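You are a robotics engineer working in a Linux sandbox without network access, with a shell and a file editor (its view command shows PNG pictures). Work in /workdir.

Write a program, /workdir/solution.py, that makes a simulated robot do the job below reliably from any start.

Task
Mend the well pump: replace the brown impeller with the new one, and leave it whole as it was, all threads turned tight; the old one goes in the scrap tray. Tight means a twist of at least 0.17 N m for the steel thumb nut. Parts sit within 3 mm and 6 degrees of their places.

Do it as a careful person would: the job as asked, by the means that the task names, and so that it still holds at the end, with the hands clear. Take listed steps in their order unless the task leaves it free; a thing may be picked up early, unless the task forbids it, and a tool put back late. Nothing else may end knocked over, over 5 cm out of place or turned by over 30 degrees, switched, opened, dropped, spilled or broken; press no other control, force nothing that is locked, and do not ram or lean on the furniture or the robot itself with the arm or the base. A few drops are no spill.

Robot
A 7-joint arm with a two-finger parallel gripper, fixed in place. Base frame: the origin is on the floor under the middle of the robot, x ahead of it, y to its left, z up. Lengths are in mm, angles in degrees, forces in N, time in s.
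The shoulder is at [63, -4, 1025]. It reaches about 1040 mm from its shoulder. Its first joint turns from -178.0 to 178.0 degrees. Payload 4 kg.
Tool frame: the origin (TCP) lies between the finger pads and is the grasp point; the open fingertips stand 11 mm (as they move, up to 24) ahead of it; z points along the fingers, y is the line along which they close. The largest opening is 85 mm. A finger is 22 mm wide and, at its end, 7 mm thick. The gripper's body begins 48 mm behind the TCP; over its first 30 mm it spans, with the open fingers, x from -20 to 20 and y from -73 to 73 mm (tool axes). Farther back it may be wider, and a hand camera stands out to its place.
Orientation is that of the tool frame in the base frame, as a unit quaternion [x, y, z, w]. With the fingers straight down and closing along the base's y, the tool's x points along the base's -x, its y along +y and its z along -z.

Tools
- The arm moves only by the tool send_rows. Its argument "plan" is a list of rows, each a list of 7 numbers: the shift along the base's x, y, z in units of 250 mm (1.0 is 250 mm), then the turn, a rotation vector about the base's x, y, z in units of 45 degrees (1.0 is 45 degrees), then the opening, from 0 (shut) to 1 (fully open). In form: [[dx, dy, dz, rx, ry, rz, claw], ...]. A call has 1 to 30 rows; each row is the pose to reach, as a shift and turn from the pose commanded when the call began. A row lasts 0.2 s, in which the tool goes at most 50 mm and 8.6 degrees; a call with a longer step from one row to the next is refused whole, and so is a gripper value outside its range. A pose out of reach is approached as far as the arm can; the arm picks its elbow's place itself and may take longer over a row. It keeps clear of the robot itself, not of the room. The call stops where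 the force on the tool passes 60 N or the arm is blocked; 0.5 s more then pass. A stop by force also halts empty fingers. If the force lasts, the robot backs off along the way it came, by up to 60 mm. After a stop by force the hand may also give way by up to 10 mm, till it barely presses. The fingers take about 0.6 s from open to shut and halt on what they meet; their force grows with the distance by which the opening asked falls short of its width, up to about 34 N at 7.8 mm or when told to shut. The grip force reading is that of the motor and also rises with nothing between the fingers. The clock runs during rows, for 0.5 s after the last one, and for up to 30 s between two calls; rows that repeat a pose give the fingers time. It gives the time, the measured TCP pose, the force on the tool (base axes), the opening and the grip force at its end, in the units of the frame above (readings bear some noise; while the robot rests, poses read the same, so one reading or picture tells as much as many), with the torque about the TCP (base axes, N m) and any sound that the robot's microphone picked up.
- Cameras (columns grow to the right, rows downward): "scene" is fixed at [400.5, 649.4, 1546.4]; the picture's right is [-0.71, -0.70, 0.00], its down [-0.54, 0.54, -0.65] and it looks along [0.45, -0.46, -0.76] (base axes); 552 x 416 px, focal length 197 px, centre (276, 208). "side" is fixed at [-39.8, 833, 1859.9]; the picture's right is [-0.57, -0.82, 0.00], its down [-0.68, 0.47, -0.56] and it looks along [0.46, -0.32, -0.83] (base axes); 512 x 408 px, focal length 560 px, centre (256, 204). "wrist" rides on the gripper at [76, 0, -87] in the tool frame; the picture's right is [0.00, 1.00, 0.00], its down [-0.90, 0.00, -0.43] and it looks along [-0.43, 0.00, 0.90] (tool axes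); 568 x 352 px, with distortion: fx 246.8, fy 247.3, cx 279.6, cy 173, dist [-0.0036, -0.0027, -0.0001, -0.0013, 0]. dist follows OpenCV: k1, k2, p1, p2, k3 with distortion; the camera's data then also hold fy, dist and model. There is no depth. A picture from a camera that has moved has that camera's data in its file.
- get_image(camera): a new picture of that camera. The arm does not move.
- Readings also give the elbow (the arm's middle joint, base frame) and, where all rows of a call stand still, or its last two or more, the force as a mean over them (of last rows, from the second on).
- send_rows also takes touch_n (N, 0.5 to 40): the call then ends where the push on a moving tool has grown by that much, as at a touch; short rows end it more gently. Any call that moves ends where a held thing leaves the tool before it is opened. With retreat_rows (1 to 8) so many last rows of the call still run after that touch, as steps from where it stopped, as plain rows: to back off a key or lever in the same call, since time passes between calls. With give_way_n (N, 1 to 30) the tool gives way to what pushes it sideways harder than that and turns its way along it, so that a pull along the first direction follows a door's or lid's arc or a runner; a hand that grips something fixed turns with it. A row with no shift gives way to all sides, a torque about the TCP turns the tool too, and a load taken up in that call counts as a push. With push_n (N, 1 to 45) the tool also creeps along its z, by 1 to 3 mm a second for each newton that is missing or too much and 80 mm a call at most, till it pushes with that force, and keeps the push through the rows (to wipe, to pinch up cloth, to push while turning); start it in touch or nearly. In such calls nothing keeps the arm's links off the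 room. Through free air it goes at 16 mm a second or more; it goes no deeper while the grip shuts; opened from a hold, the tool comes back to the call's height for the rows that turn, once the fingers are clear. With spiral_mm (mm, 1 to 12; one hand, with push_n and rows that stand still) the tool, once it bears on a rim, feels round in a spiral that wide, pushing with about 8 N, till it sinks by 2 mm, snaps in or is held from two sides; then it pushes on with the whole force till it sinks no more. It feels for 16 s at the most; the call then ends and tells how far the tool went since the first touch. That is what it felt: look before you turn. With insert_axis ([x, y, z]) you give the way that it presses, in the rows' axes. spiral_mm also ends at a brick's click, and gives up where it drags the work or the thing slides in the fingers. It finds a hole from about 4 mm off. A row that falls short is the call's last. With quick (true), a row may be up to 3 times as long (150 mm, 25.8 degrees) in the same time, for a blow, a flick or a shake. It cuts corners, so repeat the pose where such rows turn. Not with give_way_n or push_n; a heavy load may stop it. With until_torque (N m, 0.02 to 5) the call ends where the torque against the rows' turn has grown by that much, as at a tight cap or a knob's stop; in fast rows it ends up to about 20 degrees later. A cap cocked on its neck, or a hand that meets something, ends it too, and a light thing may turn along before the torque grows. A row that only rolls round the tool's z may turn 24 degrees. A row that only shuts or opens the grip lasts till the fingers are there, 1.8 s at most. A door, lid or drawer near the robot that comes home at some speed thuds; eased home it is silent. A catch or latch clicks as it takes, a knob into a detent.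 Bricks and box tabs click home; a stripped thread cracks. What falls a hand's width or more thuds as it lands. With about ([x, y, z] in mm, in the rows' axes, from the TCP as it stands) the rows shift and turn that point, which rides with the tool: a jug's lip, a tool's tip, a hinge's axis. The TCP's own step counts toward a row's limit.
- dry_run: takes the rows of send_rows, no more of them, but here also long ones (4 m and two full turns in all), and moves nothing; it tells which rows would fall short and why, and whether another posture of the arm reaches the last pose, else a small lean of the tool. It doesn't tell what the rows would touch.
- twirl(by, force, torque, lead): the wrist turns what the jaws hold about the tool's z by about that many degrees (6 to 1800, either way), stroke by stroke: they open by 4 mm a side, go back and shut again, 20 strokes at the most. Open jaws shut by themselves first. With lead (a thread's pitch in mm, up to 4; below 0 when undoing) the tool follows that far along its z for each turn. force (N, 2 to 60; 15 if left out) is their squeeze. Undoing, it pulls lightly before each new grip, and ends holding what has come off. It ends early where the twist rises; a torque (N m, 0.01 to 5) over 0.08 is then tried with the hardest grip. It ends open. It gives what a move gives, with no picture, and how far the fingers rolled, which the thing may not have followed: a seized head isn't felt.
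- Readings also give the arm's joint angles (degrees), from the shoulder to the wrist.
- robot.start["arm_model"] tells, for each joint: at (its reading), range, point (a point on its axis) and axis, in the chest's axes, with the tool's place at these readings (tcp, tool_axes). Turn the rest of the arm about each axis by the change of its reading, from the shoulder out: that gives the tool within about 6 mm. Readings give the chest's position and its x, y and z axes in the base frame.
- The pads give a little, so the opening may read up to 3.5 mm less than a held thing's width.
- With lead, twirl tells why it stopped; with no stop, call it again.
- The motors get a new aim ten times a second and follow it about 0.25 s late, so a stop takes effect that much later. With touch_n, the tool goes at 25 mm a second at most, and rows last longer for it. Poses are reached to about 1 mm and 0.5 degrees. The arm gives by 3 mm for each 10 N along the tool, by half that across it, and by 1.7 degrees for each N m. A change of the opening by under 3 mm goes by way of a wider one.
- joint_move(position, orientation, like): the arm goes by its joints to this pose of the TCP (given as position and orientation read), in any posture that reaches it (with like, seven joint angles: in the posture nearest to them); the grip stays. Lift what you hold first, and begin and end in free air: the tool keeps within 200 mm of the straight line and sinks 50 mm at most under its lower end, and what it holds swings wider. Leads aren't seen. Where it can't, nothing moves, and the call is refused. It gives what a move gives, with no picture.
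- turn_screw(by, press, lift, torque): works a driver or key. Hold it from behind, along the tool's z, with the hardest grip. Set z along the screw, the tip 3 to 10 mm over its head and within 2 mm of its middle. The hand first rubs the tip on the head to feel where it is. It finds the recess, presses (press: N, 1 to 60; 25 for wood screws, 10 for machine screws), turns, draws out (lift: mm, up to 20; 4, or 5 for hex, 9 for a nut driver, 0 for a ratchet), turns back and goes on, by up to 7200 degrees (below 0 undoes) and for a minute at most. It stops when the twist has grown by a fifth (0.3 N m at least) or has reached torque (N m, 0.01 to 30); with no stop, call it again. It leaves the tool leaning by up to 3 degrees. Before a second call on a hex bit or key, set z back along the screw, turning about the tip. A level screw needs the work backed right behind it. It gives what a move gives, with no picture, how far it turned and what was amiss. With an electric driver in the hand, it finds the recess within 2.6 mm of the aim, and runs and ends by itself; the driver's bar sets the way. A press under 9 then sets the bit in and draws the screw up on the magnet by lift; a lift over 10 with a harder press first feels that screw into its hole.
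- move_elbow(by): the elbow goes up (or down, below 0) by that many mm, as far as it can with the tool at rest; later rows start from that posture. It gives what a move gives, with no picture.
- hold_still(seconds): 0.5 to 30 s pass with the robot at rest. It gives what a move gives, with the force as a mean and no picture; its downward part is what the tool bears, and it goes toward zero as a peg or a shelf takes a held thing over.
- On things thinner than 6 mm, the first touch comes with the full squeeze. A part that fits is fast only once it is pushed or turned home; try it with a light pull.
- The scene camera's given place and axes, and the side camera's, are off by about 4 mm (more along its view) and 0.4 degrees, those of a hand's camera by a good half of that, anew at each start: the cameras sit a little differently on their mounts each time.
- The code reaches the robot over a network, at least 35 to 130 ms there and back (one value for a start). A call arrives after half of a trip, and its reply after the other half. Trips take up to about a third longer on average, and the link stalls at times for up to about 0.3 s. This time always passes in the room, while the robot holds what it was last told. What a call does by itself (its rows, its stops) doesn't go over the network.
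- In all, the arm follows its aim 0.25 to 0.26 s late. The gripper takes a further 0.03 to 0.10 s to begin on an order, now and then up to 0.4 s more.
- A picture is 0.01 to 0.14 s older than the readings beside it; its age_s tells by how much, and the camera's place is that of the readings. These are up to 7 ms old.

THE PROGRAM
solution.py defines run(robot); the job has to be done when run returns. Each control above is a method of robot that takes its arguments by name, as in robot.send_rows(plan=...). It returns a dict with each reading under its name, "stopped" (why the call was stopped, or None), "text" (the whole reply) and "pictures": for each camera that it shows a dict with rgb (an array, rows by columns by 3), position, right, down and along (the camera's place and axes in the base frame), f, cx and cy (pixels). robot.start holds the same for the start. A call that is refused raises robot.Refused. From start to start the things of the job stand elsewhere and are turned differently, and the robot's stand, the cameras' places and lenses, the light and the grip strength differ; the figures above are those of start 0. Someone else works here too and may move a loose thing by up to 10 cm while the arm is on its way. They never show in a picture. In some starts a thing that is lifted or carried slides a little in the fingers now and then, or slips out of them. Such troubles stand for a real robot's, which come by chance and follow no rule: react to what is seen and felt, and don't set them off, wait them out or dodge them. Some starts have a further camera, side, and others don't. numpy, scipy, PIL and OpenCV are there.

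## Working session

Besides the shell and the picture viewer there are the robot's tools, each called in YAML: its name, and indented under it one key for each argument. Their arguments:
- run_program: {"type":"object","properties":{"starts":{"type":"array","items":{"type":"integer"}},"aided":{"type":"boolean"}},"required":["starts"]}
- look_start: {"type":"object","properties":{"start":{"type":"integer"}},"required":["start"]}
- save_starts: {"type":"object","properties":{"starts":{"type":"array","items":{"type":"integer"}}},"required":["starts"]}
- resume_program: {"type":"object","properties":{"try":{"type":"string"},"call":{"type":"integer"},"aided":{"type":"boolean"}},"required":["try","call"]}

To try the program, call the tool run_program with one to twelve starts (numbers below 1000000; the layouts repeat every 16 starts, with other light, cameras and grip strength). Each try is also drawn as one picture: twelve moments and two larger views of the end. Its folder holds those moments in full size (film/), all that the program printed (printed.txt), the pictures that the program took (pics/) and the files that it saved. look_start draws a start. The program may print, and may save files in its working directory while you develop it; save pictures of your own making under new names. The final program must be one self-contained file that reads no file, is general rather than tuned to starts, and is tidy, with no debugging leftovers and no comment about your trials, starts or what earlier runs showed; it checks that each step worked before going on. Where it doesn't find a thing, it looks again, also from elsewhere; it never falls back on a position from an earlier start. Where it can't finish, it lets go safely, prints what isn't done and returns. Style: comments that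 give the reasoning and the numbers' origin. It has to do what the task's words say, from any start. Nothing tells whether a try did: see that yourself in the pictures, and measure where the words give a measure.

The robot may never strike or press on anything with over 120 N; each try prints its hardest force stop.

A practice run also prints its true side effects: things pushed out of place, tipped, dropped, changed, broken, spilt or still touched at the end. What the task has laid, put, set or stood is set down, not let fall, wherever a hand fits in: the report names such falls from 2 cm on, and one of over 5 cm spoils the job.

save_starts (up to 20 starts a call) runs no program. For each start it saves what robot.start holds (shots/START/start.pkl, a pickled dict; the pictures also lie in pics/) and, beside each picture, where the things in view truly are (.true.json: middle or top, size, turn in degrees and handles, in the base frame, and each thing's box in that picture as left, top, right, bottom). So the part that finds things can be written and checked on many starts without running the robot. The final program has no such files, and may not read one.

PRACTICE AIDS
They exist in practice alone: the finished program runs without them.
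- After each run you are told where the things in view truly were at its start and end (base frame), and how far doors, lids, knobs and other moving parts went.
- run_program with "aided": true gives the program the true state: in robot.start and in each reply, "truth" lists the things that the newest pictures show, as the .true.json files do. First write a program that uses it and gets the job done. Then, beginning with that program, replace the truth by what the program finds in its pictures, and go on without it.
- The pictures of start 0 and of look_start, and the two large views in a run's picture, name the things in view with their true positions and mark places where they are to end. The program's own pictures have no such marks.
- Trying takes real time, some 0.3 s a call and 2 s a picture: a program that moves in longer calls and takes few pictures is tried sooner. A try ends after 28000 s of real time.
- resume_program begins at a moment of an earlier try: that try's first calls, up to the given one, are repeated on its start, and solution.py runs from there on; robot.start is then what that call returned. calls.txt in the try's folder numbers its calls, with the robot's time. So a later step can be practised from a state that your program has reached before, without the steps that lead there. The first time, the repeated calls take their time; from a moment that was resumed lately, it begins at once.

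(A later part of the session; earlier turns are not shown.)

View /tmp/m_side.png

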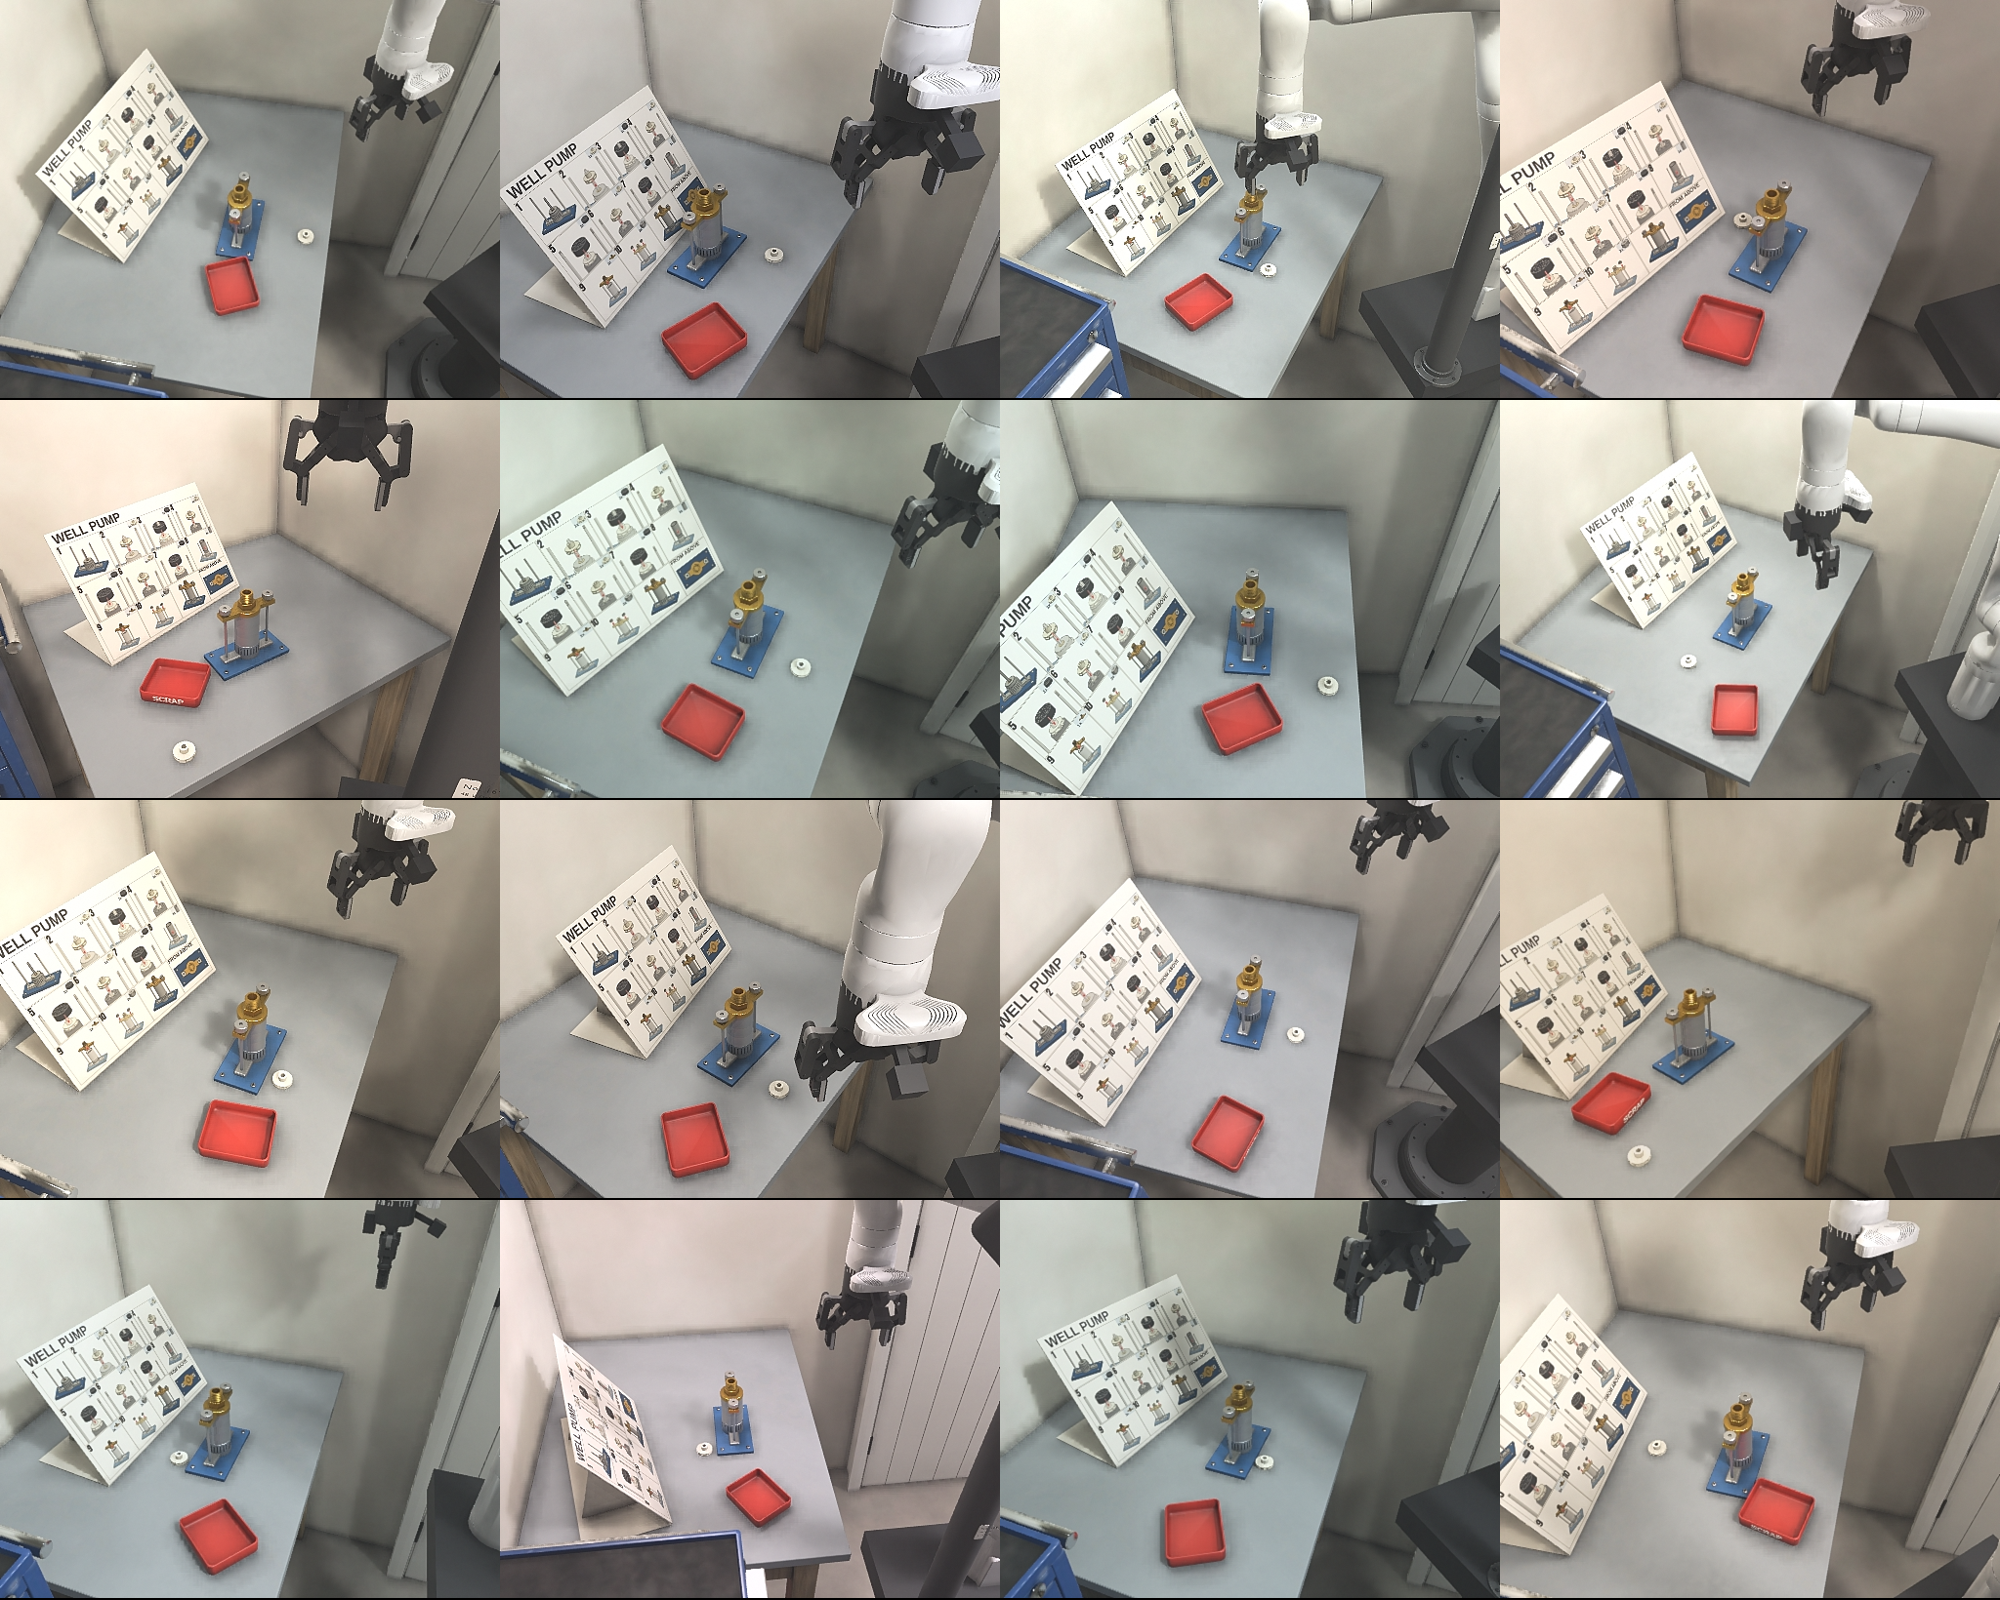

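```bash
cd /workdir; mkdir -p dev; cat > /tmp/a.py <<'E'
import pickle,numpy as np
s=pickle.load(open('/workdir/shots/0/start.pkl','rb'))
def ray(p,u,v):
    d=p['along']+p['right']*(u-p['cx'])/p['f']+p['down']*(v-p['cy'])/p['f']; return p['position'],d/np.linalg.norm(d)
def tri(*rs):
    A=sum(np.eye(3)-np.outer(d,d) for o,d in rs); b=sum((np.eye(3)-np.outer(d,d))@o for o,d in rs); return np.linalg.solve(A,b)
sd,sc=s['pictures']['side'],s['pictures']['scene']
for a,b in [((36,178),(133,309)),((149,50),(210,197)),((214,143),(253,239)),((128,270),(211,342))]:
    print(tri(ray(sd,*a),ray(sc,*b)))
for a in [(214,143),(128,270),(60,238),(352,111),(320,400),(190,92)]:
    o,d=ray(sd,*a); print(o+d*(720-o[2])/d[2])
E
python3 /tmp/a.py
```

```text
[754.04076169 817.89229509 980.91558666]
[999.48862383 439.31925776 941.88921989]
[848.51355236 363.01546264 689.95044332]
[617.00130532 742.7911581  724.54310309]
[825.75476528 375.53057884 720.        ]
[615.51307107 737.61627372 720.        ]
[782.35210924 831.30561081 720.        ]
[707.89872556  -1.82697652 720.        ]
[140.11432141 555.65067293 720.        ]
[1025.54284989  331.26666201  720.        ]
```

```bash
cd /workdir; cat > dev/lib0.py <<'E'
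import numpy as np, pickle, math
from scipy.spatial.transform import Rotation as Rot
def down(yaw):
    # yaw: direction in which the camera looks (deg); 0 = start pose
    return Rot.from_euler('z',yaw,degrees=True)*Rot.from_quat([0,1,0,0])
CAM=np.array([76,0,-87.])
def cam_pose(cpos,target):
    # tool pose with the camera at cpos looking at target, picture upright w.r.t. tool
    a=np.array(target,float)-cpos; a/=np.linalg.norm(a)
    yaw=math.degrees(math.atan2(a[1],a[0])); off=math.degrees(math.acos(-a[2]))-25.5
    R=Rot.from_euler('z',yaw,degrees=True)*Rot.from_euler('y',-off,degrees=True)*Rot.from_quat([0,1,0,0])
    return np.array(cpos)-R.apply(CAM),R
class Arm:
    def __init__(s,robot):
        s.r=robot; s.last=robot.start; s.claw=robot.start['opening']/85 if robot.start['opening']<84 else 1.0; s.n=0
    @property
    def p(s): return np.array(s.last['position'],float)
    @property
    def R(s): return Rot.from_quat(s.last['orientation'])
    def show(s,tag=''):
        l=s.last
        print(tag,'t',l['time'],l['position'],np.round((s.R*down(0).inv()).as_rotvec(degrees=True),1),'F',l['ft_force'],'T',l['ft_torque'],'open',l['opening'],l['grip_force'],'J',l.get('joint angles'),'stopped',l['stopped'])
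    def go(s,p=None,R=None,claw=None,step=40,rstep=8,hold=0,tag='go',**kw):
        d=np.zeros(3) if p is None else np.array(p,float)-s.p
        rv=np.zeros(3) if R is None else (R*s.R.inv()).as_rotvec(degrees=True)
        if claw is not None: s.claw=claw
        n=max(1,math.ceil(np.linalg.norm(d)/step),math.ceil(np.linalg.norm(rv)/rstep))
        k=math.ceil(n/(30-hold)); n=math.ceil(n/k)
        for j in range(k):
            rows=[[*(d/k*(i+1)/n/250),*(rv/k*(i+1)/n/45),s.claw] for i in range(n)]
            rows+= [rows[-1]]*hold
            s.last=s.r.send_rows(plan=[[float(x) for x in r] for r in rows],**kw)
            s.show(tag)
            if s.last['stopped']: break
        return s.last
    def pic(s,name,cam='wrist'):
        r=s.r.get_image(camera=cam)
        pickle.dump(r,open(f'{name}.pkl','wb'))
        return r
E
cat dev/lib0.py > solution.py; cat >> solution.py <<'E'
def run(robot):
    a=Arm(robot)
    print(a.last['text'])
    BL=np.array([615,738,720.]);BR=np.array([825,375,720.]);TL=np.array([754,818,975.])
    ex=BR-BL; up=TL-BL; up-=ex*(up@ex)/(ex@ex); n=np.cross(ex,up); n/=np.linalg.norm(n)
    print(n)
    r=a.go([450,350,1100],down(30))
    print(r['text']); print(r.keys(), r['pictures'].keys())
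    for i,(u,v,d) in enumerate([(.5,.5,330),(.25,.7,200),(.75,.7,200),(.75,.3,210),(.25,.3,210)]):
        t=BL+ex*u+up*v
        dirn=n+np.array([0,0,.25]); dirn/=np.linalg.norm(dirn)
        p,R=cam_pose(t+dirn*d,t-up*0.1)
        print(p)
        a.go(p,R); r=a.pic(f'card{i}')
    print(r['text'])
    P=np.array([548,463,800.])
    a.go([450,400,1050],down(45))
    for i,(c,t) in enumerate([((-170,-170,150),(0,0,0)),((-110,-110,130),(0,0,30)),((-55,-55,220),(0,0,60))]):
        p,R=cam_pose(P+c,P+t); print(p); a.go(p,R); a.pic(f'pump{i}')
    a.go([438,350,1000],down(45))
    a.go([438,350,800],down(45)); a.pic('imp0')
    a.go([438,350,755],down(45)); a.pic('imp1')
    a.go([438,350,1000],down(45))
E
```

```text
(no output)
```

run_program:
  starts: [0]
  aided: true

```text
start 0: the program ran to its end; ended at 25 s after 24 calls; force stops 0; side effects: none; picture: runs/002_start0/film.png
truly, at the start (base frame, mm): impeller middle [438.0, 350.0, 729.0], turned -15.0 degrees; steel sleeve middle [548.0, 463.0, 803.0], turned -45.0 degrees; brass pump head middle [548.0, 463.0, 859.0], turned -45.0 degrees; steel thumb nut middle [511.0, 500.0, 860.0], turned -45.0 degrees; steel thumb nut middle [585.0, 426.0, 860.0], turned -45.0 degrees; scrap tray top [427.0, 569.0, 724.0], turned -20.0 degrees
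truly, at the end (base frame, mm): impeller middle [438.0, 350.0, 729.0], turned -15.0 degrees; steel sleeve middle [548.0, 463.0, 803.0], turned -45.0 degrees; brass pump head middle [548.0, 463.0, 859.0], turned -45.0 degrees; steel thumb nut middle [511.0, 500.0, 860.0], turned -45.0 degrees; steel thumb nut middle [585.0, 426.0, 860.0], turned -45.0 degrees; scrap tray top [427.0, 569.0, 724.0], turned -20.0 degrees; scrap tray middle [427.0, 569.0, 734.0], turned -20.0 degrees
pictures']) dict_keys([])
[ 664.30189099  524.27795346 1010.01429839]
go t 4.3 [615.9, 487.9, 1028.9] [  3.4 -13.4  30. ] F [0.2, -0.5, 0.1] T [0.0, 0.02, 0.0] open 85.1 0.1 J [42.4, 65.0, -3.0, 1.4, 6.1, 100.4, 168.5] stopped None
[719.14520847 677.12739333 967.48689407]
go t 5.5 [617.5, 489.2, 1028.2] [  3.5 -13.6  30. ] F [0.2, 0.1, 0.3] T [0.01, -0.01, -0.04] open 85.1 0.1 J [42.4, 65.2, -3.0, 1.1, 6.1, 100.2, 168.5] stopped None
[824.14520847 495.62739333 967.48689407]
go t 6.8 [620.7, 489.4, 1025.8] [  3.6 -13.8  30. ] F [-0.3, -0.6, -0.1] T [0.01, -0.02, 0.01] open 85.1 0.1 J [42.2, 65.4, -2.9, 1.1, 6.0, 99.7, 168.6] stopped None
[762.63728188 460.0442953  872.89378827]
go t 8.8 [642.8, 483.8, 1000.2] [  3.7 -14.1  30. ] F [-0.3, 1.1, -0.4] T [0.02, -0.03, -0.02] open 85.1 0.0 J [40.7, 67.1, 0.5, 2.2, 2.3, 96.5, 170.0] stopped None
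[657.63728188 641.5442953  872.89378827]
go t 10.1 [642.3, 491.0, 992.8] [  3.8 -14.3  29.9] F [0.2, -0.6, 0.2] T [0.0, -0.01, 0.02] open 85.1 0.0 J [41.2, 68.2, 0.6, 1.1, 2.3, 96.3, 169.5] stopped None
taken
go t 12.5 [450.3, 398.9, 1049.8] [ 0.2 -0.2 44.8] F [0.2, 0.8, 0.2] T [0.0, -0.01, -0.03] open 85.1 0.1 J [40.1, 35.8, -11.4, 56.3, 6.5, 88.1, 175.3] stopped None
[456.39344227 371.39344227 917.53561309]
go t 14.6 [457.4, 371.9, 915.6] [ 12.9 -30.6  43.8] F [0.1, 0.1, 0.7] T [0.04, -0.04, -0.03] open 85.1 0.0 J [23.5, 26.1, -24.9, 113.7, 45.0, 13.3, 140.6] stopped None
[516.07655908 431.07655908 896.04264669]
go t 15.9 [517.0, 431.0, 896.4] [ 12.1 -29.9  44. ] F [-0.2, 0.2, 0.5] T [0.05, 0.04, 0.03] open 85.1 0.0 J [25.4, 37.3, -26.8, 97.9, 45.1, 21.1, 143.7] stopped None
[547.19607484 462.19607484 933.56753536]
go t 17.8 [546.6, 462.2, 932.5] [ 0.6 -0.7 44.9] F [0.2, 0.5, 0.2] T [-0.04, 0.01, 0.04] open 85.1 0.0 J [34.8, 60.1, -34.2, 34.6, 29.0, 89.3, 171.5] stopped None
go t 19.6 [438.2, 352.5, 1000.3] [-0.2 -0.1 44.8] F [0.6, 0.8, 0.0] T [-0.02, -0.04, 0.02] open 85.1 0.0 J [21.3, 35.9, -40.1, 73.0, 22.8, 78.9, 164.6] stopped None
go t 21.4 [436.0, 349.2, 801.1] [-0.2  0.4 45.3] F [-0.8, -0.2, 0.9] T [0.0, -0.02, -0.02] open 85.1 0.1 J [23.0, 49.0, -34.2, 89.8, 32.8, 51.9, 156.4] stopped None
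go t 22.5 [440.3, 349.4, 754.7] [ 0.4  0.  44.8] F [-0.2, 0.8, 0.4] T [-0.01, 0.04, 0.02] open 85.1 0.0 J [24.5, 52.9, -30.4, 90.9, 34.0, 45.5, 155.6] stopped None
go t 24.7 [437.5, 349.1, 1000.6] [-0.2 -0.1 45.2] F [0.4, -0.2, 0.8] T [0.0, 0.04, 0.02] open 85.1 0.1 J [20.3, 35.8, -41.3, 73.7, 23.5, 78.9, 164.6] stopped None
```

```bash
cd /workdir; ls -R runs/002_start0 | head -60; head -c 3500 runs/002_start0/printed.txt; cat runs/002_start0/calls.txt | cut -c1-200 | head
```

```text
runs/002_start0:
calls.txt
card0.pkl
card1.pkl
card2.pkl
card3.pkl
card4.pkl
film
film.png
imp0.pkl
imp1.pkl
pics
printed.txt
pump0.pkl
pump1.pkl
pump2.pkl
solution.py

runs/002_start0/film:
00_0s.png
01_0s.png
02_6s.png
03_6s.png
04_12s.png
05_12s.png
06_18s.png
07_18s.png
08_25s.png
09_25s.png
10_25s.png
11_25s.png

runs/002_start0/pics:
000_scene.json
000_scene.png
000_side.json
000_side.png
000_wrist.json
000_wrist.png
003_wrist.json
003_wrist.png
006_wrist.json
006_wrist.png
008_wrist.json
008_wrist.png
010_wrist.json
010_wrist.png
012_wrist.json
012_wrist.png
016_wrist.json
016_wrist.png
018_wrist.json
018_wrist.png
021_wrist.json
021_wrist.png
024_wrist.json
024_wrist.png
026_wrist.json
026_wrist.png
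time: 0.0
position: [374.7, 266.3, 1129.7]
orientation: [0.0, 1.0, 0.0, 0.0]
ft_force: [-0.5, 0.2, 0.1]
ft_torque: [0.02, 0.01, 0.02]
opening: 85.1
grip_force: 0.1
joint angles: [38.5, 13.5, -2.2, 75.5, 0.5, 90.9, 139.4]
elbow: [140.6, 56.1, 1434.3]
chest position: [0.1, -0.1, 1024.9]
chest axes: [[1.0, -0.0002, 0.0], [0.0002, 1.0, 0.0], [0.0, 0.0, 1.0]]
[-0.73272114 -0.42388826  0.53238941]
go t 1.4 [450.3, 350.0, 1098.7] [ 0.2  0.  30. ] F [0.5, -0.4, 0.9] T [0.0, 0.0, -0.02] open 85.1 0.2 J [37.6, 30.3, -8.2, 56.4, 4.0, 93.5, 165.6] stopped None
time: 1.4
position: [450.3, 350.0, 1098.7]
orientation: [-0.259, 0.966, 0.002, 0.0]
ft_force: [0.5, -0.4, 0.9]
ft_torque: [0.0, 0.0, -0.02]
opening: 85.1
grip_force: 0.2
joint angles: [37.6, 30.3, -8.2, 56.4, 4.0, 93.5, 165.6]
elbow: [234.3, 123.5, 1388.0]
joints allow a turn about the tool's z of: [360.0, -10.0]
chest position: [0.1, -0.1, 1024.9]
chest axes: [[1.0, 0.0, 0.0], [0.0, 1.0, 0.0], [0.0, 0.0, 1.0]]
dict_keys(['stopped', 'text', 'time', 'position', 'orientation', 'ft_force', 'ft_torque', 'opening', 'grip_force', 'joint angles', 'elbow', "joints allow a turn about the tool's z of", 'chest position', 'chest axes', 'truth', 'pictures']) dict_keys([])
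[ 664.30189099  524.27795346 1010.01429839]
go t 4.3 [615.9, 487.9, 1028.9] [  3.4 -13.4  30. ] F [0.2, -0.5, 0.1] T [0.0, 0.02, 0.0] open 85.1 0.1 J [42.4, 65.0, -3.0, 1.4, 6.1, 100.4, 168.5] stopped None
[719.14520847 677.12739333 967.48689407]
go t 5.5 [617.5, 489.2, 1028.2] [  3.5 -13.6  30. ] F [0.2, 0.1, 0.3] T [0.01, -0.01, -0.04] open 85.1 0.1 J [42.4, 65.2, -3.0, 1.1, 6.1, 100.2, 168.5] stopped None
[824.14520847 495.62739333 967.48689407]
go t 6.8 [620.7, 489.4, 1025.8] [  3.6 -13.8  30. ] F [-0.3, -0.6, -0.1] T [0.01, -0.02, 0.01] open 85.1 0.1 J [42.2, 65.4, -2.9, 1.1, 6.0, 99.7, 168.6] stopped None
[762.63728188 460.0442953  872.89378827]
go t 8.8 [642.8, 483.8, 1000.2] [  3.7 -14.1  30. ] F [-0.3, 1.1, -0.4] T [0.02, -0.03, -0.02] open 85.1 0.0 J [40.7, 67.1, 0.5, 2.2, 2.3, 96.5, 170.0] stopped None
[657.63728188 641.5442953  872.89378827]
go t 10.1 [642.3, 491.0, 992.8] [  3.8 -14.3  29.9] F [0.2, -0.6, 0.2] T [0.0, -0.01, 0.02] open 85.1 0.0 J [41.2, 68.2, 0.6, 1.1, 2.3, 96.3, 169.5] stopped None
taken
go t 12.5 [450.3, 398.9, 1049.8] [ 0.2 -0.2 44.8] F [0.2, 0.8, 0.2] T [0.0, -0.01, -0.03] open 85.1 0.1 J [40.1, 35.8, -11.4, 56.3, 6.5, 88.1, 175.3] stopped None
[456.39344227 371.39344227 917.53561309]
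go t 14.6 [457.4, 371.9, 915.6] [ 12.9 -30.6  43.8] F [0.1, 0.1, 0.7] T [0.04, -0.04, -0.03] open 85.1 0.0 J [23.5, 26.1, -24.9, 113.7, 45.0, 13.3, 140.6] stopped None
[516.07655908 431.07655908 896.04264669]
go t 15.9 [517.0, 431.0, 896.4] [ 12.1 -29.9  44. ] F [-0.2, 0.2, 0.5] T [0.05, 0.04, 0.03] open 85.1 0.0 J [25.4, 37.3, -26.8, 97.9, 45.1, 21.1, 143.7] stopped None
[547.19607484 462.19607484 933.56753536]
go t 17.8 [546.6, 462.2, 932.5] [ 0.6 -0.7 44.9] F [0.2, 0.5, 0.2] T [-0.04, 0.01, 0.04] open 85.1 0.0 J [34.8, 60.1, -34.2, 34.6, 29.0, 89.3, 171.5] stopped None
go t 19.6 [438.2, 352.5, 1000.3] [-0.2 -0.1 44.8] F [0.6, 0.8, 0.0] T [-0.02, -0.04, 0.02] open 85.1 0.0 J [21.3, 35.9, -40.1, 73.0, 22.8, 78.9, 164.6] stopped None
go t 21.4 [436.0, 349.2, 801.1] [-0.2  0.4 45.3] F [-0.8, -0.2, 0.9] T [0.0, -0.02, -0.02] open 85.1 0.1 J [23.0, 49.0, -34.2, 89.8, 32.8, 51.9, 156.4] stopped None
go t 22.5 [440.3, 349.4, 754.7] [ 0.4  0.  44.8] F [-0.2, 0.8, 0.4] T [-0.01, 0.04, 0.02] open 85.1 0.0 J [24.5, 52.9, -30.4, 90.91 1.4 s send_rows
2 4.3 s send_rows
3 4.4 s get_image
4 5.5 s send_rows
5 5.6 s get_image
6 6.8 s send_rows
7 6.8 s get_image
8 8.8 s send_rows
9 8.9 s get_image
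10 10.1 s send_rows
```

View /workdir/runs/002_start0/film.png

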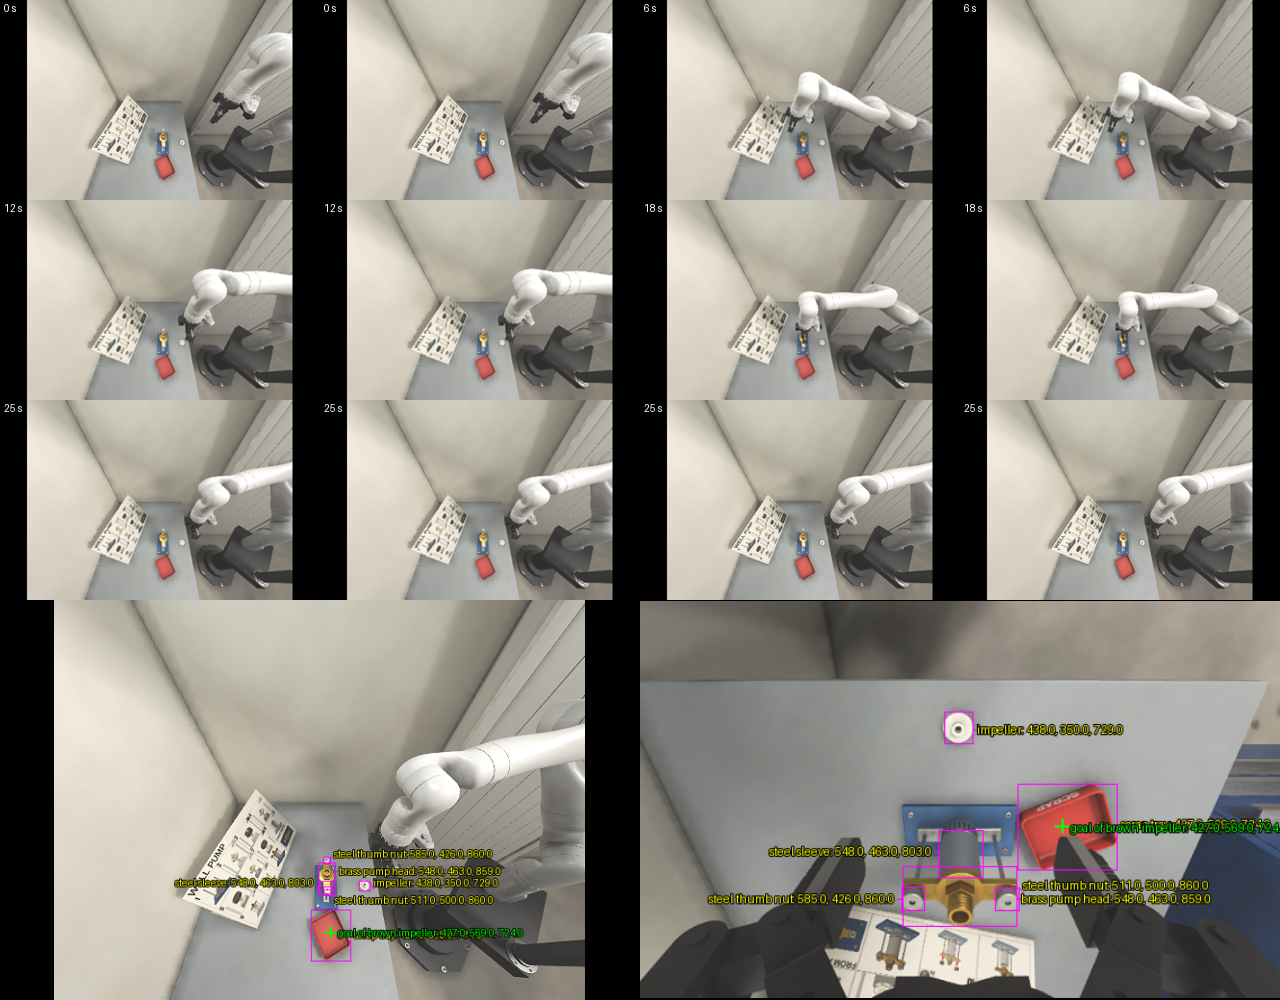

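```bash
cd /workdir; cat > dev/mont.py <<'E'
import sys,pickle
from PIL import Image, ImageDraw
# mont.py out scale cols rot files...
out,sc,cols,rot=sys.argv[1],float(sys.argv[2]),int(sys.argv[3]),int(sys.argv[4])
ims=[]
for f in sys.argv[5:]:
    if f.endswith('.pkl'): im=Image.fromarray(list(pickle.load(open(f,'rb'))['pictures'].values())[0]['rgb'])
    else: im=Image.open(f).convert('RGB')
    if rot: im=im.rotate(180)
    im=im.resize((int(im.width*sc),int(im.height*sc)),Image.LANCZOS); ImageDraw.Draw(im).text((3,3),f.split('/')[-1],fill=(255,255,0)); ims.append(im)
w=max(i.width for i in ims);h=max(i.height for i in ims)
M=Image.new('RGB',(w*cols,h*((len(ims)+cols-1)//cols)))
for k,i in enumerate(ims): M.paste(i,(k%cols*w,k//cols*h))
M.save(out)
E
R=runs/002_start0; python3 dev/mont.py /tmp/m.png 1.7 2 1 $R/card0.pkl $R/card4.pkl $R/pump0.pkl $R/pump1.pkl $R/pump2.pkl $R/imp1.pkl
```

```text
(no output)
```

View /tmp/m.png

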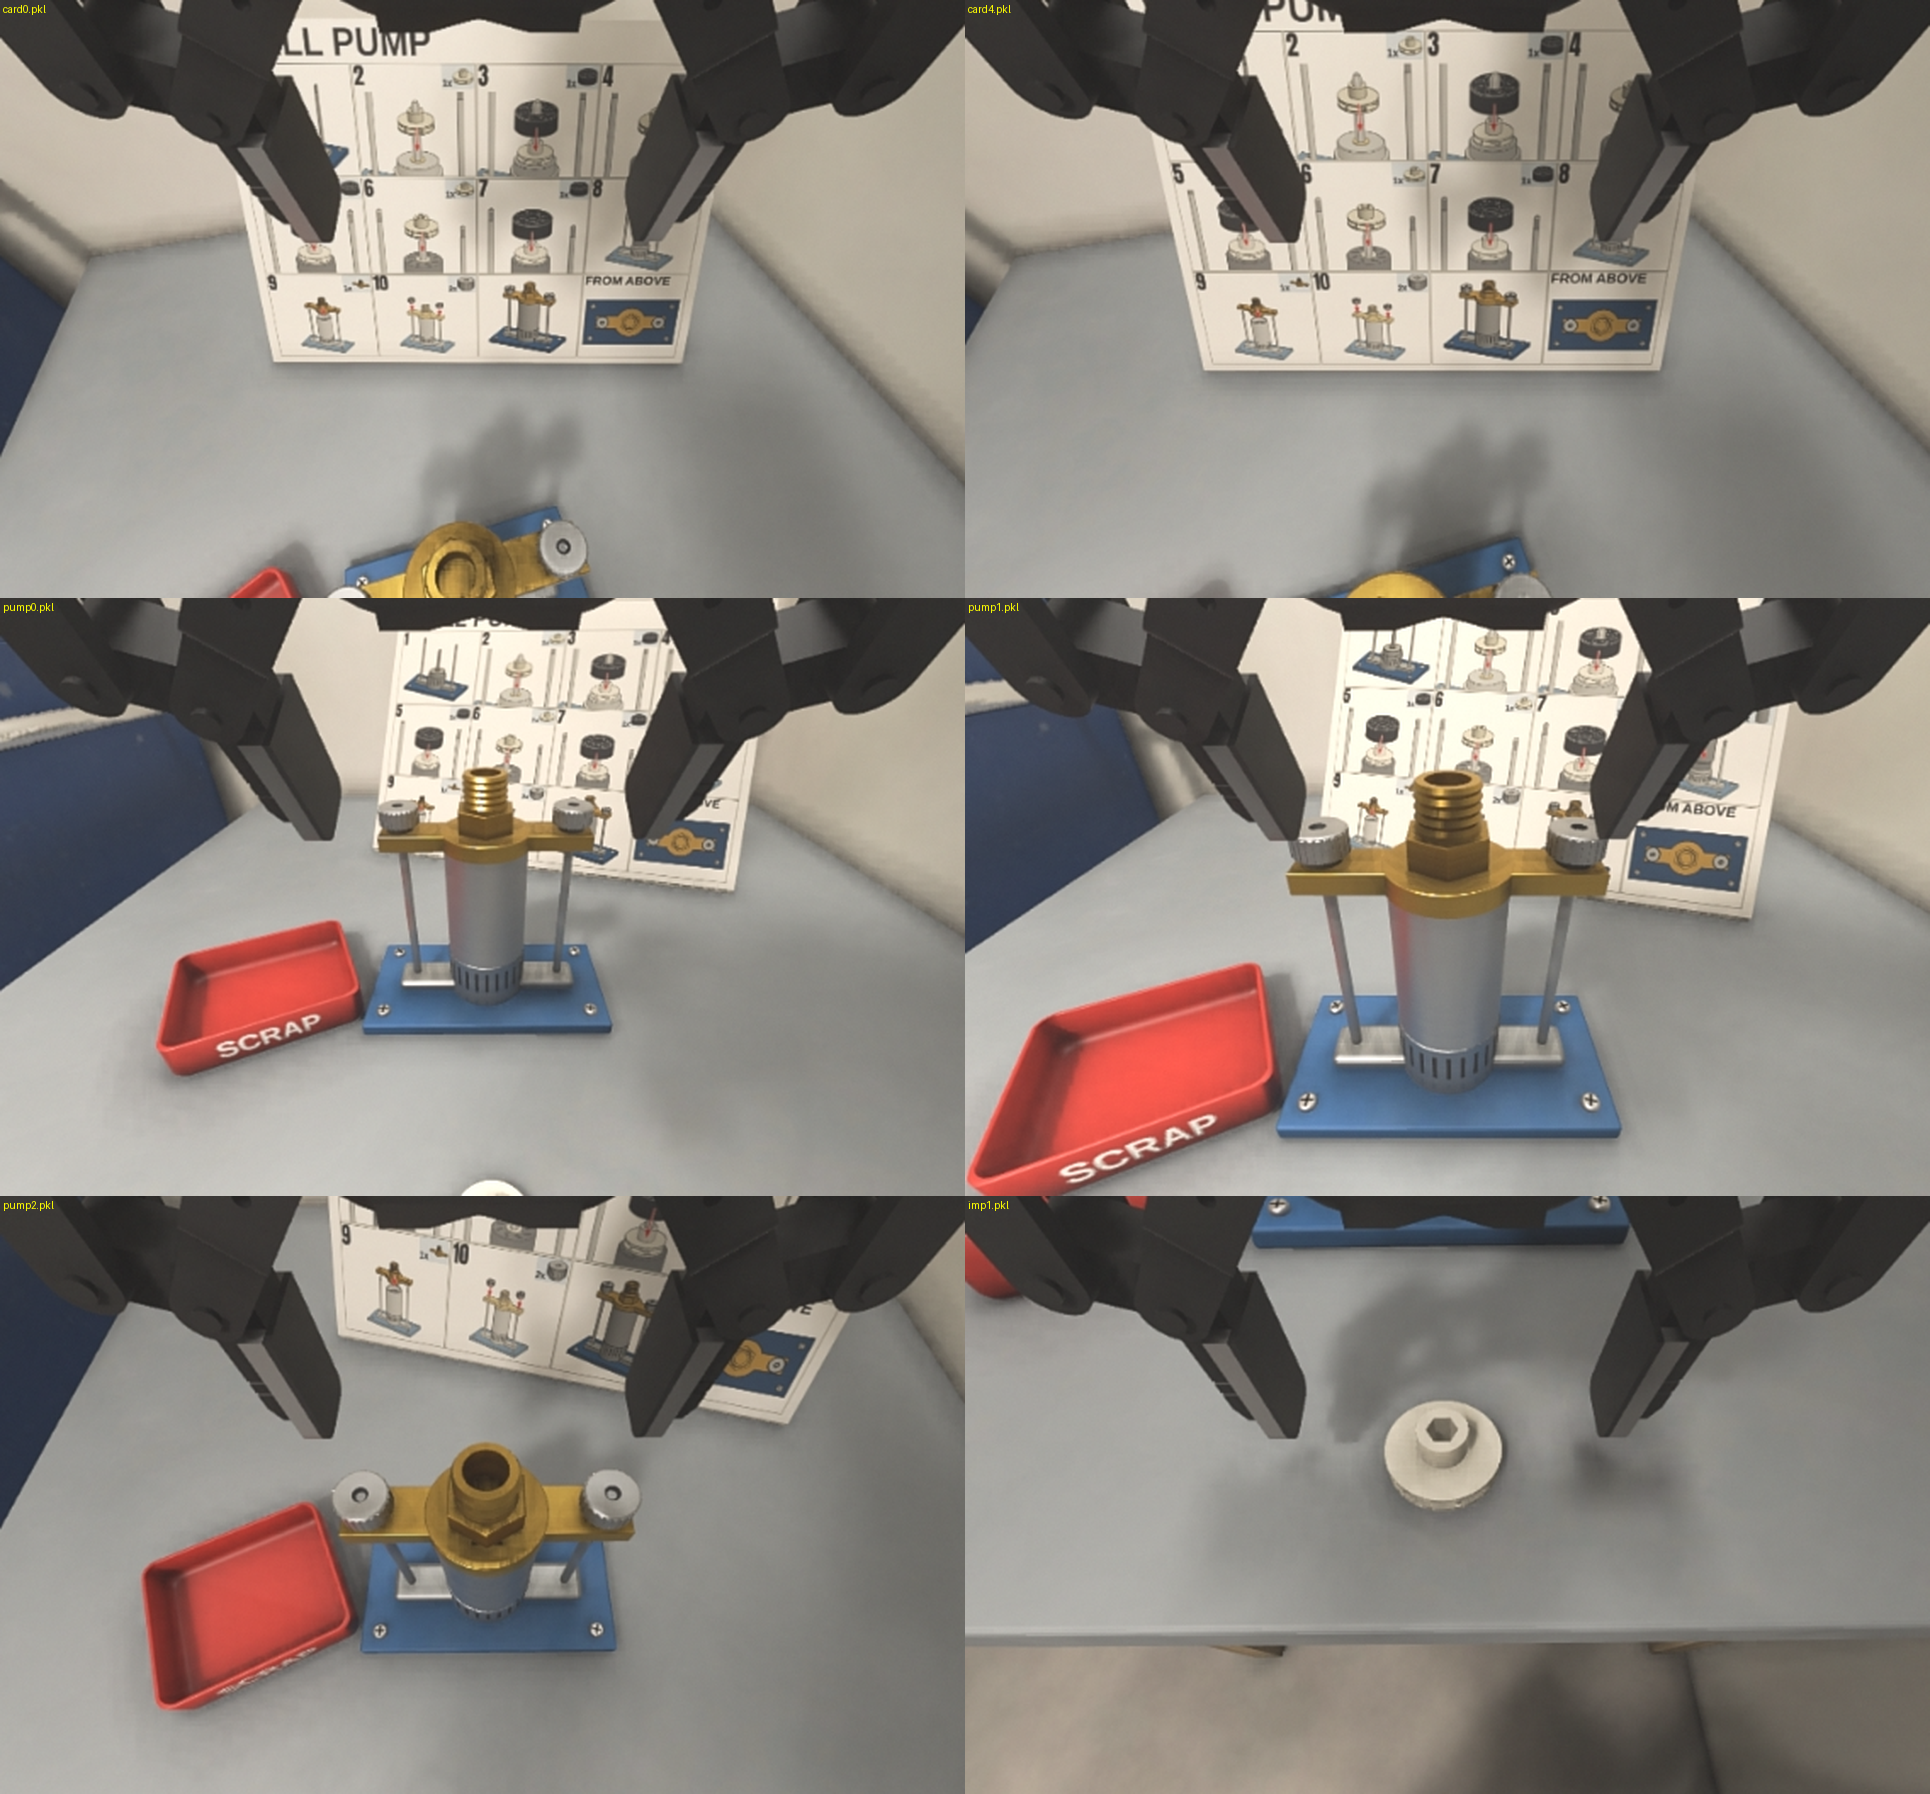

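```bash
cd /workdir; cat > dev/lib0.py <<'E'
import numpy as np, pickle, math
from scipy.spatial.transform import Rotation as Rot
def down(yaw):
    return Rot.from_euler('z',yaw,degrees=True)*Rot.from_quat([0,1,0,0])
CAM=np.array([76,0,-87.])
def cam_pose(cpos,target):
    a=np.array(target,float)-cpos; a/=np.linalg.norm(a)
    yaw=math.degrees(math.atan2(a[1],a[0])); off=math.degrees(math.acos(-a[2]))-25.5
    R=Rot.from_euler('z',yaw,degrees=True)*Rot.from_euler('y',-off,degrees=True)*Rot.from_quat([0,1,0,0])
    return np.array(cpos)-R.apply(CAM),R
SKIP=('time','position','orientation','ft_','opening','grip_force','joint angles','elbow','chest','joints allow','truth')
class Arm:
    def __init__(s,robot):
        s.r=robot; s.last=robot.start; s.claw=robot.start['opening']/85 if robot.start['opening']<84 else 1.0; s.n=0; s.sync()
    def sync(s): s.cp,s.cR=s.p,s.R
    @property
    def p(s): return np.array(s.last['position'],float)
    @property
    def R(s): return Rot.from_quat(s.last['orientation'])
    def show(s,tag=''):
        l=s.last
        yaw=np.round((s.R*down(0).inv()).as_euler('ZYX',degrees=True),1)
        print(tag,'t',l['time'],l['position'],yaw,'err',np.round(s.p-s.cp,1),np.round((s.R*s.cR.inv()).as_rotvec(degrees=True),1),'F',l['ft_force'],'T',l['ft_torque'],'open',l['opening'],l['grip_force'],'J7',l.get('joint angles')[6],l['stopped'] or '')
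        for x in l['text'].split('\n'):
            if not x.startswith(SKIP): print('    |',x)
    def go(s,p=None,R=None,claw=None,step=40,rstep=8,hold=0,tag='go',**kw):
        d=np.zeros(3) if p is None else np.array(p,float)-s.cp
        rv=np.zeros(3) if R is None else (R*s.cR.inv()).as_rotvec(degrees=True)
        if claw is not None: s.claw=claw
        n=max(1,math.ceil(np.linalg.norm(d)/step),math.ceil(np.linalg.norm(rv)/rstep))
        k=math.ceil(n/(30-hold)); n=math.ceil(n/k)
        for j in range(k):
            rows=[[*(d/k*(i+1)/n/250),*(rv/k*(i+1)/n/45),s.claw] for i in range(n)]
            rows+= [rows[-1]]*hold
            s.last=s.r.send_rows(plan=[[float(x) for x in r] for r in rows],**kw)
            s.cp=s.cp+d/k; s.cR=Rot.from_rotvec(rv/k,degrees=True)*s.cR
            s.show(tag)
            if s.last['stopped'] or 'push_n' in kw: s.sync(); break
        return s.last
    def rel(s,dx=0,dy=0,dz=0,**kw): return s.go(s.cp+[dx,dy,dz],**kw)
    def call(s,name,**kw):
        s.last=getattr(s.r,name)(**kw); s.show(name+str(kw)); 
        if name!='hold_still': s.sync()
        return s.last
    def pic(s,name,cam='wrist',truth=True):
        r=s.r.get_image(camera=cam); r=dict(r); r['arm']={k:v for k,v in s.last.items() if k!='pictures'}
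        pickle.dump(r,open(f'{name}.pkl','wb'))
        if truth:
            for t in r.get('truth',[]): print('    *',{k:v for k,v in t.items() if k!='box'})
        return r
E
cat dev/lib0.py > solution.py; cat >> solution.py <<'E'
def run(robot):
    a=Arm(robot)
    a.go([480,250,1000],down(-45))
    a.call('hold_still',seconds=1)
    a.go([480,250,770])
    a.call('hold_still',seconds=1)
    for d in (0.3,0.3,0.3,-0.3,-0.3,-0.3,1,-1): a.rel(dx=d)
    for w in (85,54,38,24,0):
        a.go([480,250,755],claw=w/85,hold=2)
        a.rel(dz=-30,step=2,touch_n=4,tag='touch')
        a.go(hold=2,tag='still')
    a.go([480,250,920],claw=40/85)
    a.go([585,426,920],down(-45),hold=2)
    r=a.pic('n0'); print(r.keys())
    a.go([585,426,879],step=10,hold=2)
    a.pic('n1',truth=False)
    a.go(claw=20/85,hold=3)
    a.pic('n2',truth=False)
    a.call('twirl',by=-360,lead=-1.0,force=20)
    a.pic('n3')
    a.call('twirl',by=-1800,lead=-1.0,force=20)
    a.pic('n4')
E
```

```text
(no output)
```

run_program:
  starts: [0]
  aided: true

```text
start 0: the program ran to its end; ended at 149 s after 38 calls; force stops 0; side effects: none; picture: runs/003_start0/film.png
truly, at the start (base frame, mm): impeller middle [438.0, 350.0, 729.0], turned -15.0 degrees; steel sleeve middle [548.0, 463.0, 803.0], turned -45.0 degrees; brass pump head middle [548.0, 463.0, 859.0], turned -45.0 degrees; steel thumb nut middle [511.0, 500.0, 860.0], turned -45.0 degrees; steel thumb nut middle [585.0, 426.0, 860.0], turned -45.0 degrees; scrap tray top [427.0, 569.0, 724.0], turned -20.0 degrees
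truly, at the end (base frame, mm): impeller middle [438.0, 350.0, 729.0], turned -15.0 degrees; steel sleeve middle [548.0, 463.0, 803.0], turned -45.0 degrees; brass pump head middle [548.0, 463.0, 859.0], turned -45.0 degrees; steel thumb nut middle [511.0, 500.0, 860.0], turned -45.0 degrees; steel thumb nut middle [585.0, 426.0, 863.0], turned 25.0 degrees; scrap tray top [427.0, 569.0, 724.0], turned -20.0 degrees; scrap tray middle [427.0, 569.0, 734.0], turned -20.0 degrees; pump leaflet middle [809.0, 608.0, 853.0], turned -60.0 degrees
 350.0, 729.0], 'size': [38.0, 38.0, 18.0], 'yaw': -15.0, 'tilt': 0, 'foot_top_z': [720.0, 738.0]}
    * {'name': 'steel sleeve', 'centre': [548.0, 463.0, 803.0], 'size': [54.0, 54.0, 78.0], 'yaw': -45.0, 'tilt': 0, 'foot_top_z': [764.0, 842.0]}
    * {'name': 'brass pump head', 'centre': [548.0, 463.0, 859.0], 'size': [128.0, 56.0, 55.0], 'yaw': -45.0, 'tilt': 0, 'foot_top_z': [831.0, 886.0]}
    * {'name': 'steel thumb nut', 'centre': [511.0, 500.0, 860.0], 'size': [24.0, 24.0, 15.0], 'yaw': -45.0, 'tilt': 0, 'foot_top_z': [852.0, 867.0]}
    * {'name': 'steel thumb nut', 'centre': [585.0, 426.0, 861.0], 'size': [24.0, 24.0, 15.0], 'yaw': -45.0, 'tilt': 0, 'foot_top_z': [853.0, 868.0]}
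    * {'name': 'scrap tray', 'top': [427.0, 569.0, 724.0], 'size': [108.0, 88.0], 'yaw': -20.0}
    * {'name': 'scrap tray', 'centre': [427.0, 569.0, 734.0], 'size': [120.0, 100.0, 28.0], 'yaw': -20.0, 'tilt': 0, 'foot_top_z': [720.0, 748.0]}
    * {'name': 'pump leaflet', 'centre': [809.0, 608.0, 853.0], 'size': [420.0, 193.0, 265.0], 'yaw': -60.0, 'tilt': 0, 'foot_top_z': [720.0, 985.0]}
twirl{'by': -1800, 'lead': -1.0, 'force': 20} t 149.4 [585.3, 426.2, 880.5] [25.4 -0.7  0.7] err [0.6 1.1 1.8] [ 0.4 -0.7 69.9] F [-0.9, -0.6, 0.8] T [0.0, -0.01, 0.01] open 36.4 0.1 J7 157.2 
    | mean force: [0.01, -0.35, 0.03]
    | fingers rolled: -790.0
    | strokes: 5
    * {'name': 'impeller', 'centre': [438.0, 350.0, 729.0], 'size': [38.0, 38.0, 18.0], 'yaw': -15.0, 'tilt': 0, 'foot_top_z': [720.0, 738.0]}
    * {'name': 'steel sleeve', 'centre': [548.0, 463.0, 803.0], 'size': [54.0, 54.0, 78.0], 'yaw': -45.0, 'tilt': 0, 'foot_top_z': [764.0, 842.0]}
    * {'name': 'brass pump head', 'centre': [548.0, 463.0, 859.0], 'size': [128.0, 56.0, 55.0], 'yaw': -45.0, 'tilt': 0, 'foot_top_z': [831.0, 886.0]}
    * {'name': 'steel thumb nut', 'centre': [511.0, 500.0, 860.0], 'size': [24.0, 24.0, 15.0], 'yaw': -45.0, 'tilt': 0, 'foot_top_z': [852.0, 867.0]}
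    * {'name': 'steel thumb nut', 'centre': [585.0, 426.0, 863.0], 'size': [24.0, 24.0, 15.0], 'yaw': 25.0, 'tilt': 0, 'foot_top_z': [855.0, 870.0]}
    * {'name': 'scrap tray', 'top': [427.0, 569.0, 724.0], 'size': [108.0, 88.0], 'yaw': -20.0}
    * {'name': 'scrap tray', 'centre': [427.0, 569.0, 734.0], 'size': [120.0, 100.0, 28.0], 'yaw': -20.0, 'tilt': 0, 'foot_top_z': [720.0, 748.0]}
    * {'name': 'pump leaflet', 'centre': [809.0, 608.0, 853.0], 'size': [420.0, 193.0, 265.0], 'yaw': -60.0, 'tilt': 0, 'foot_top_z': [720.0, 985.0]}
```

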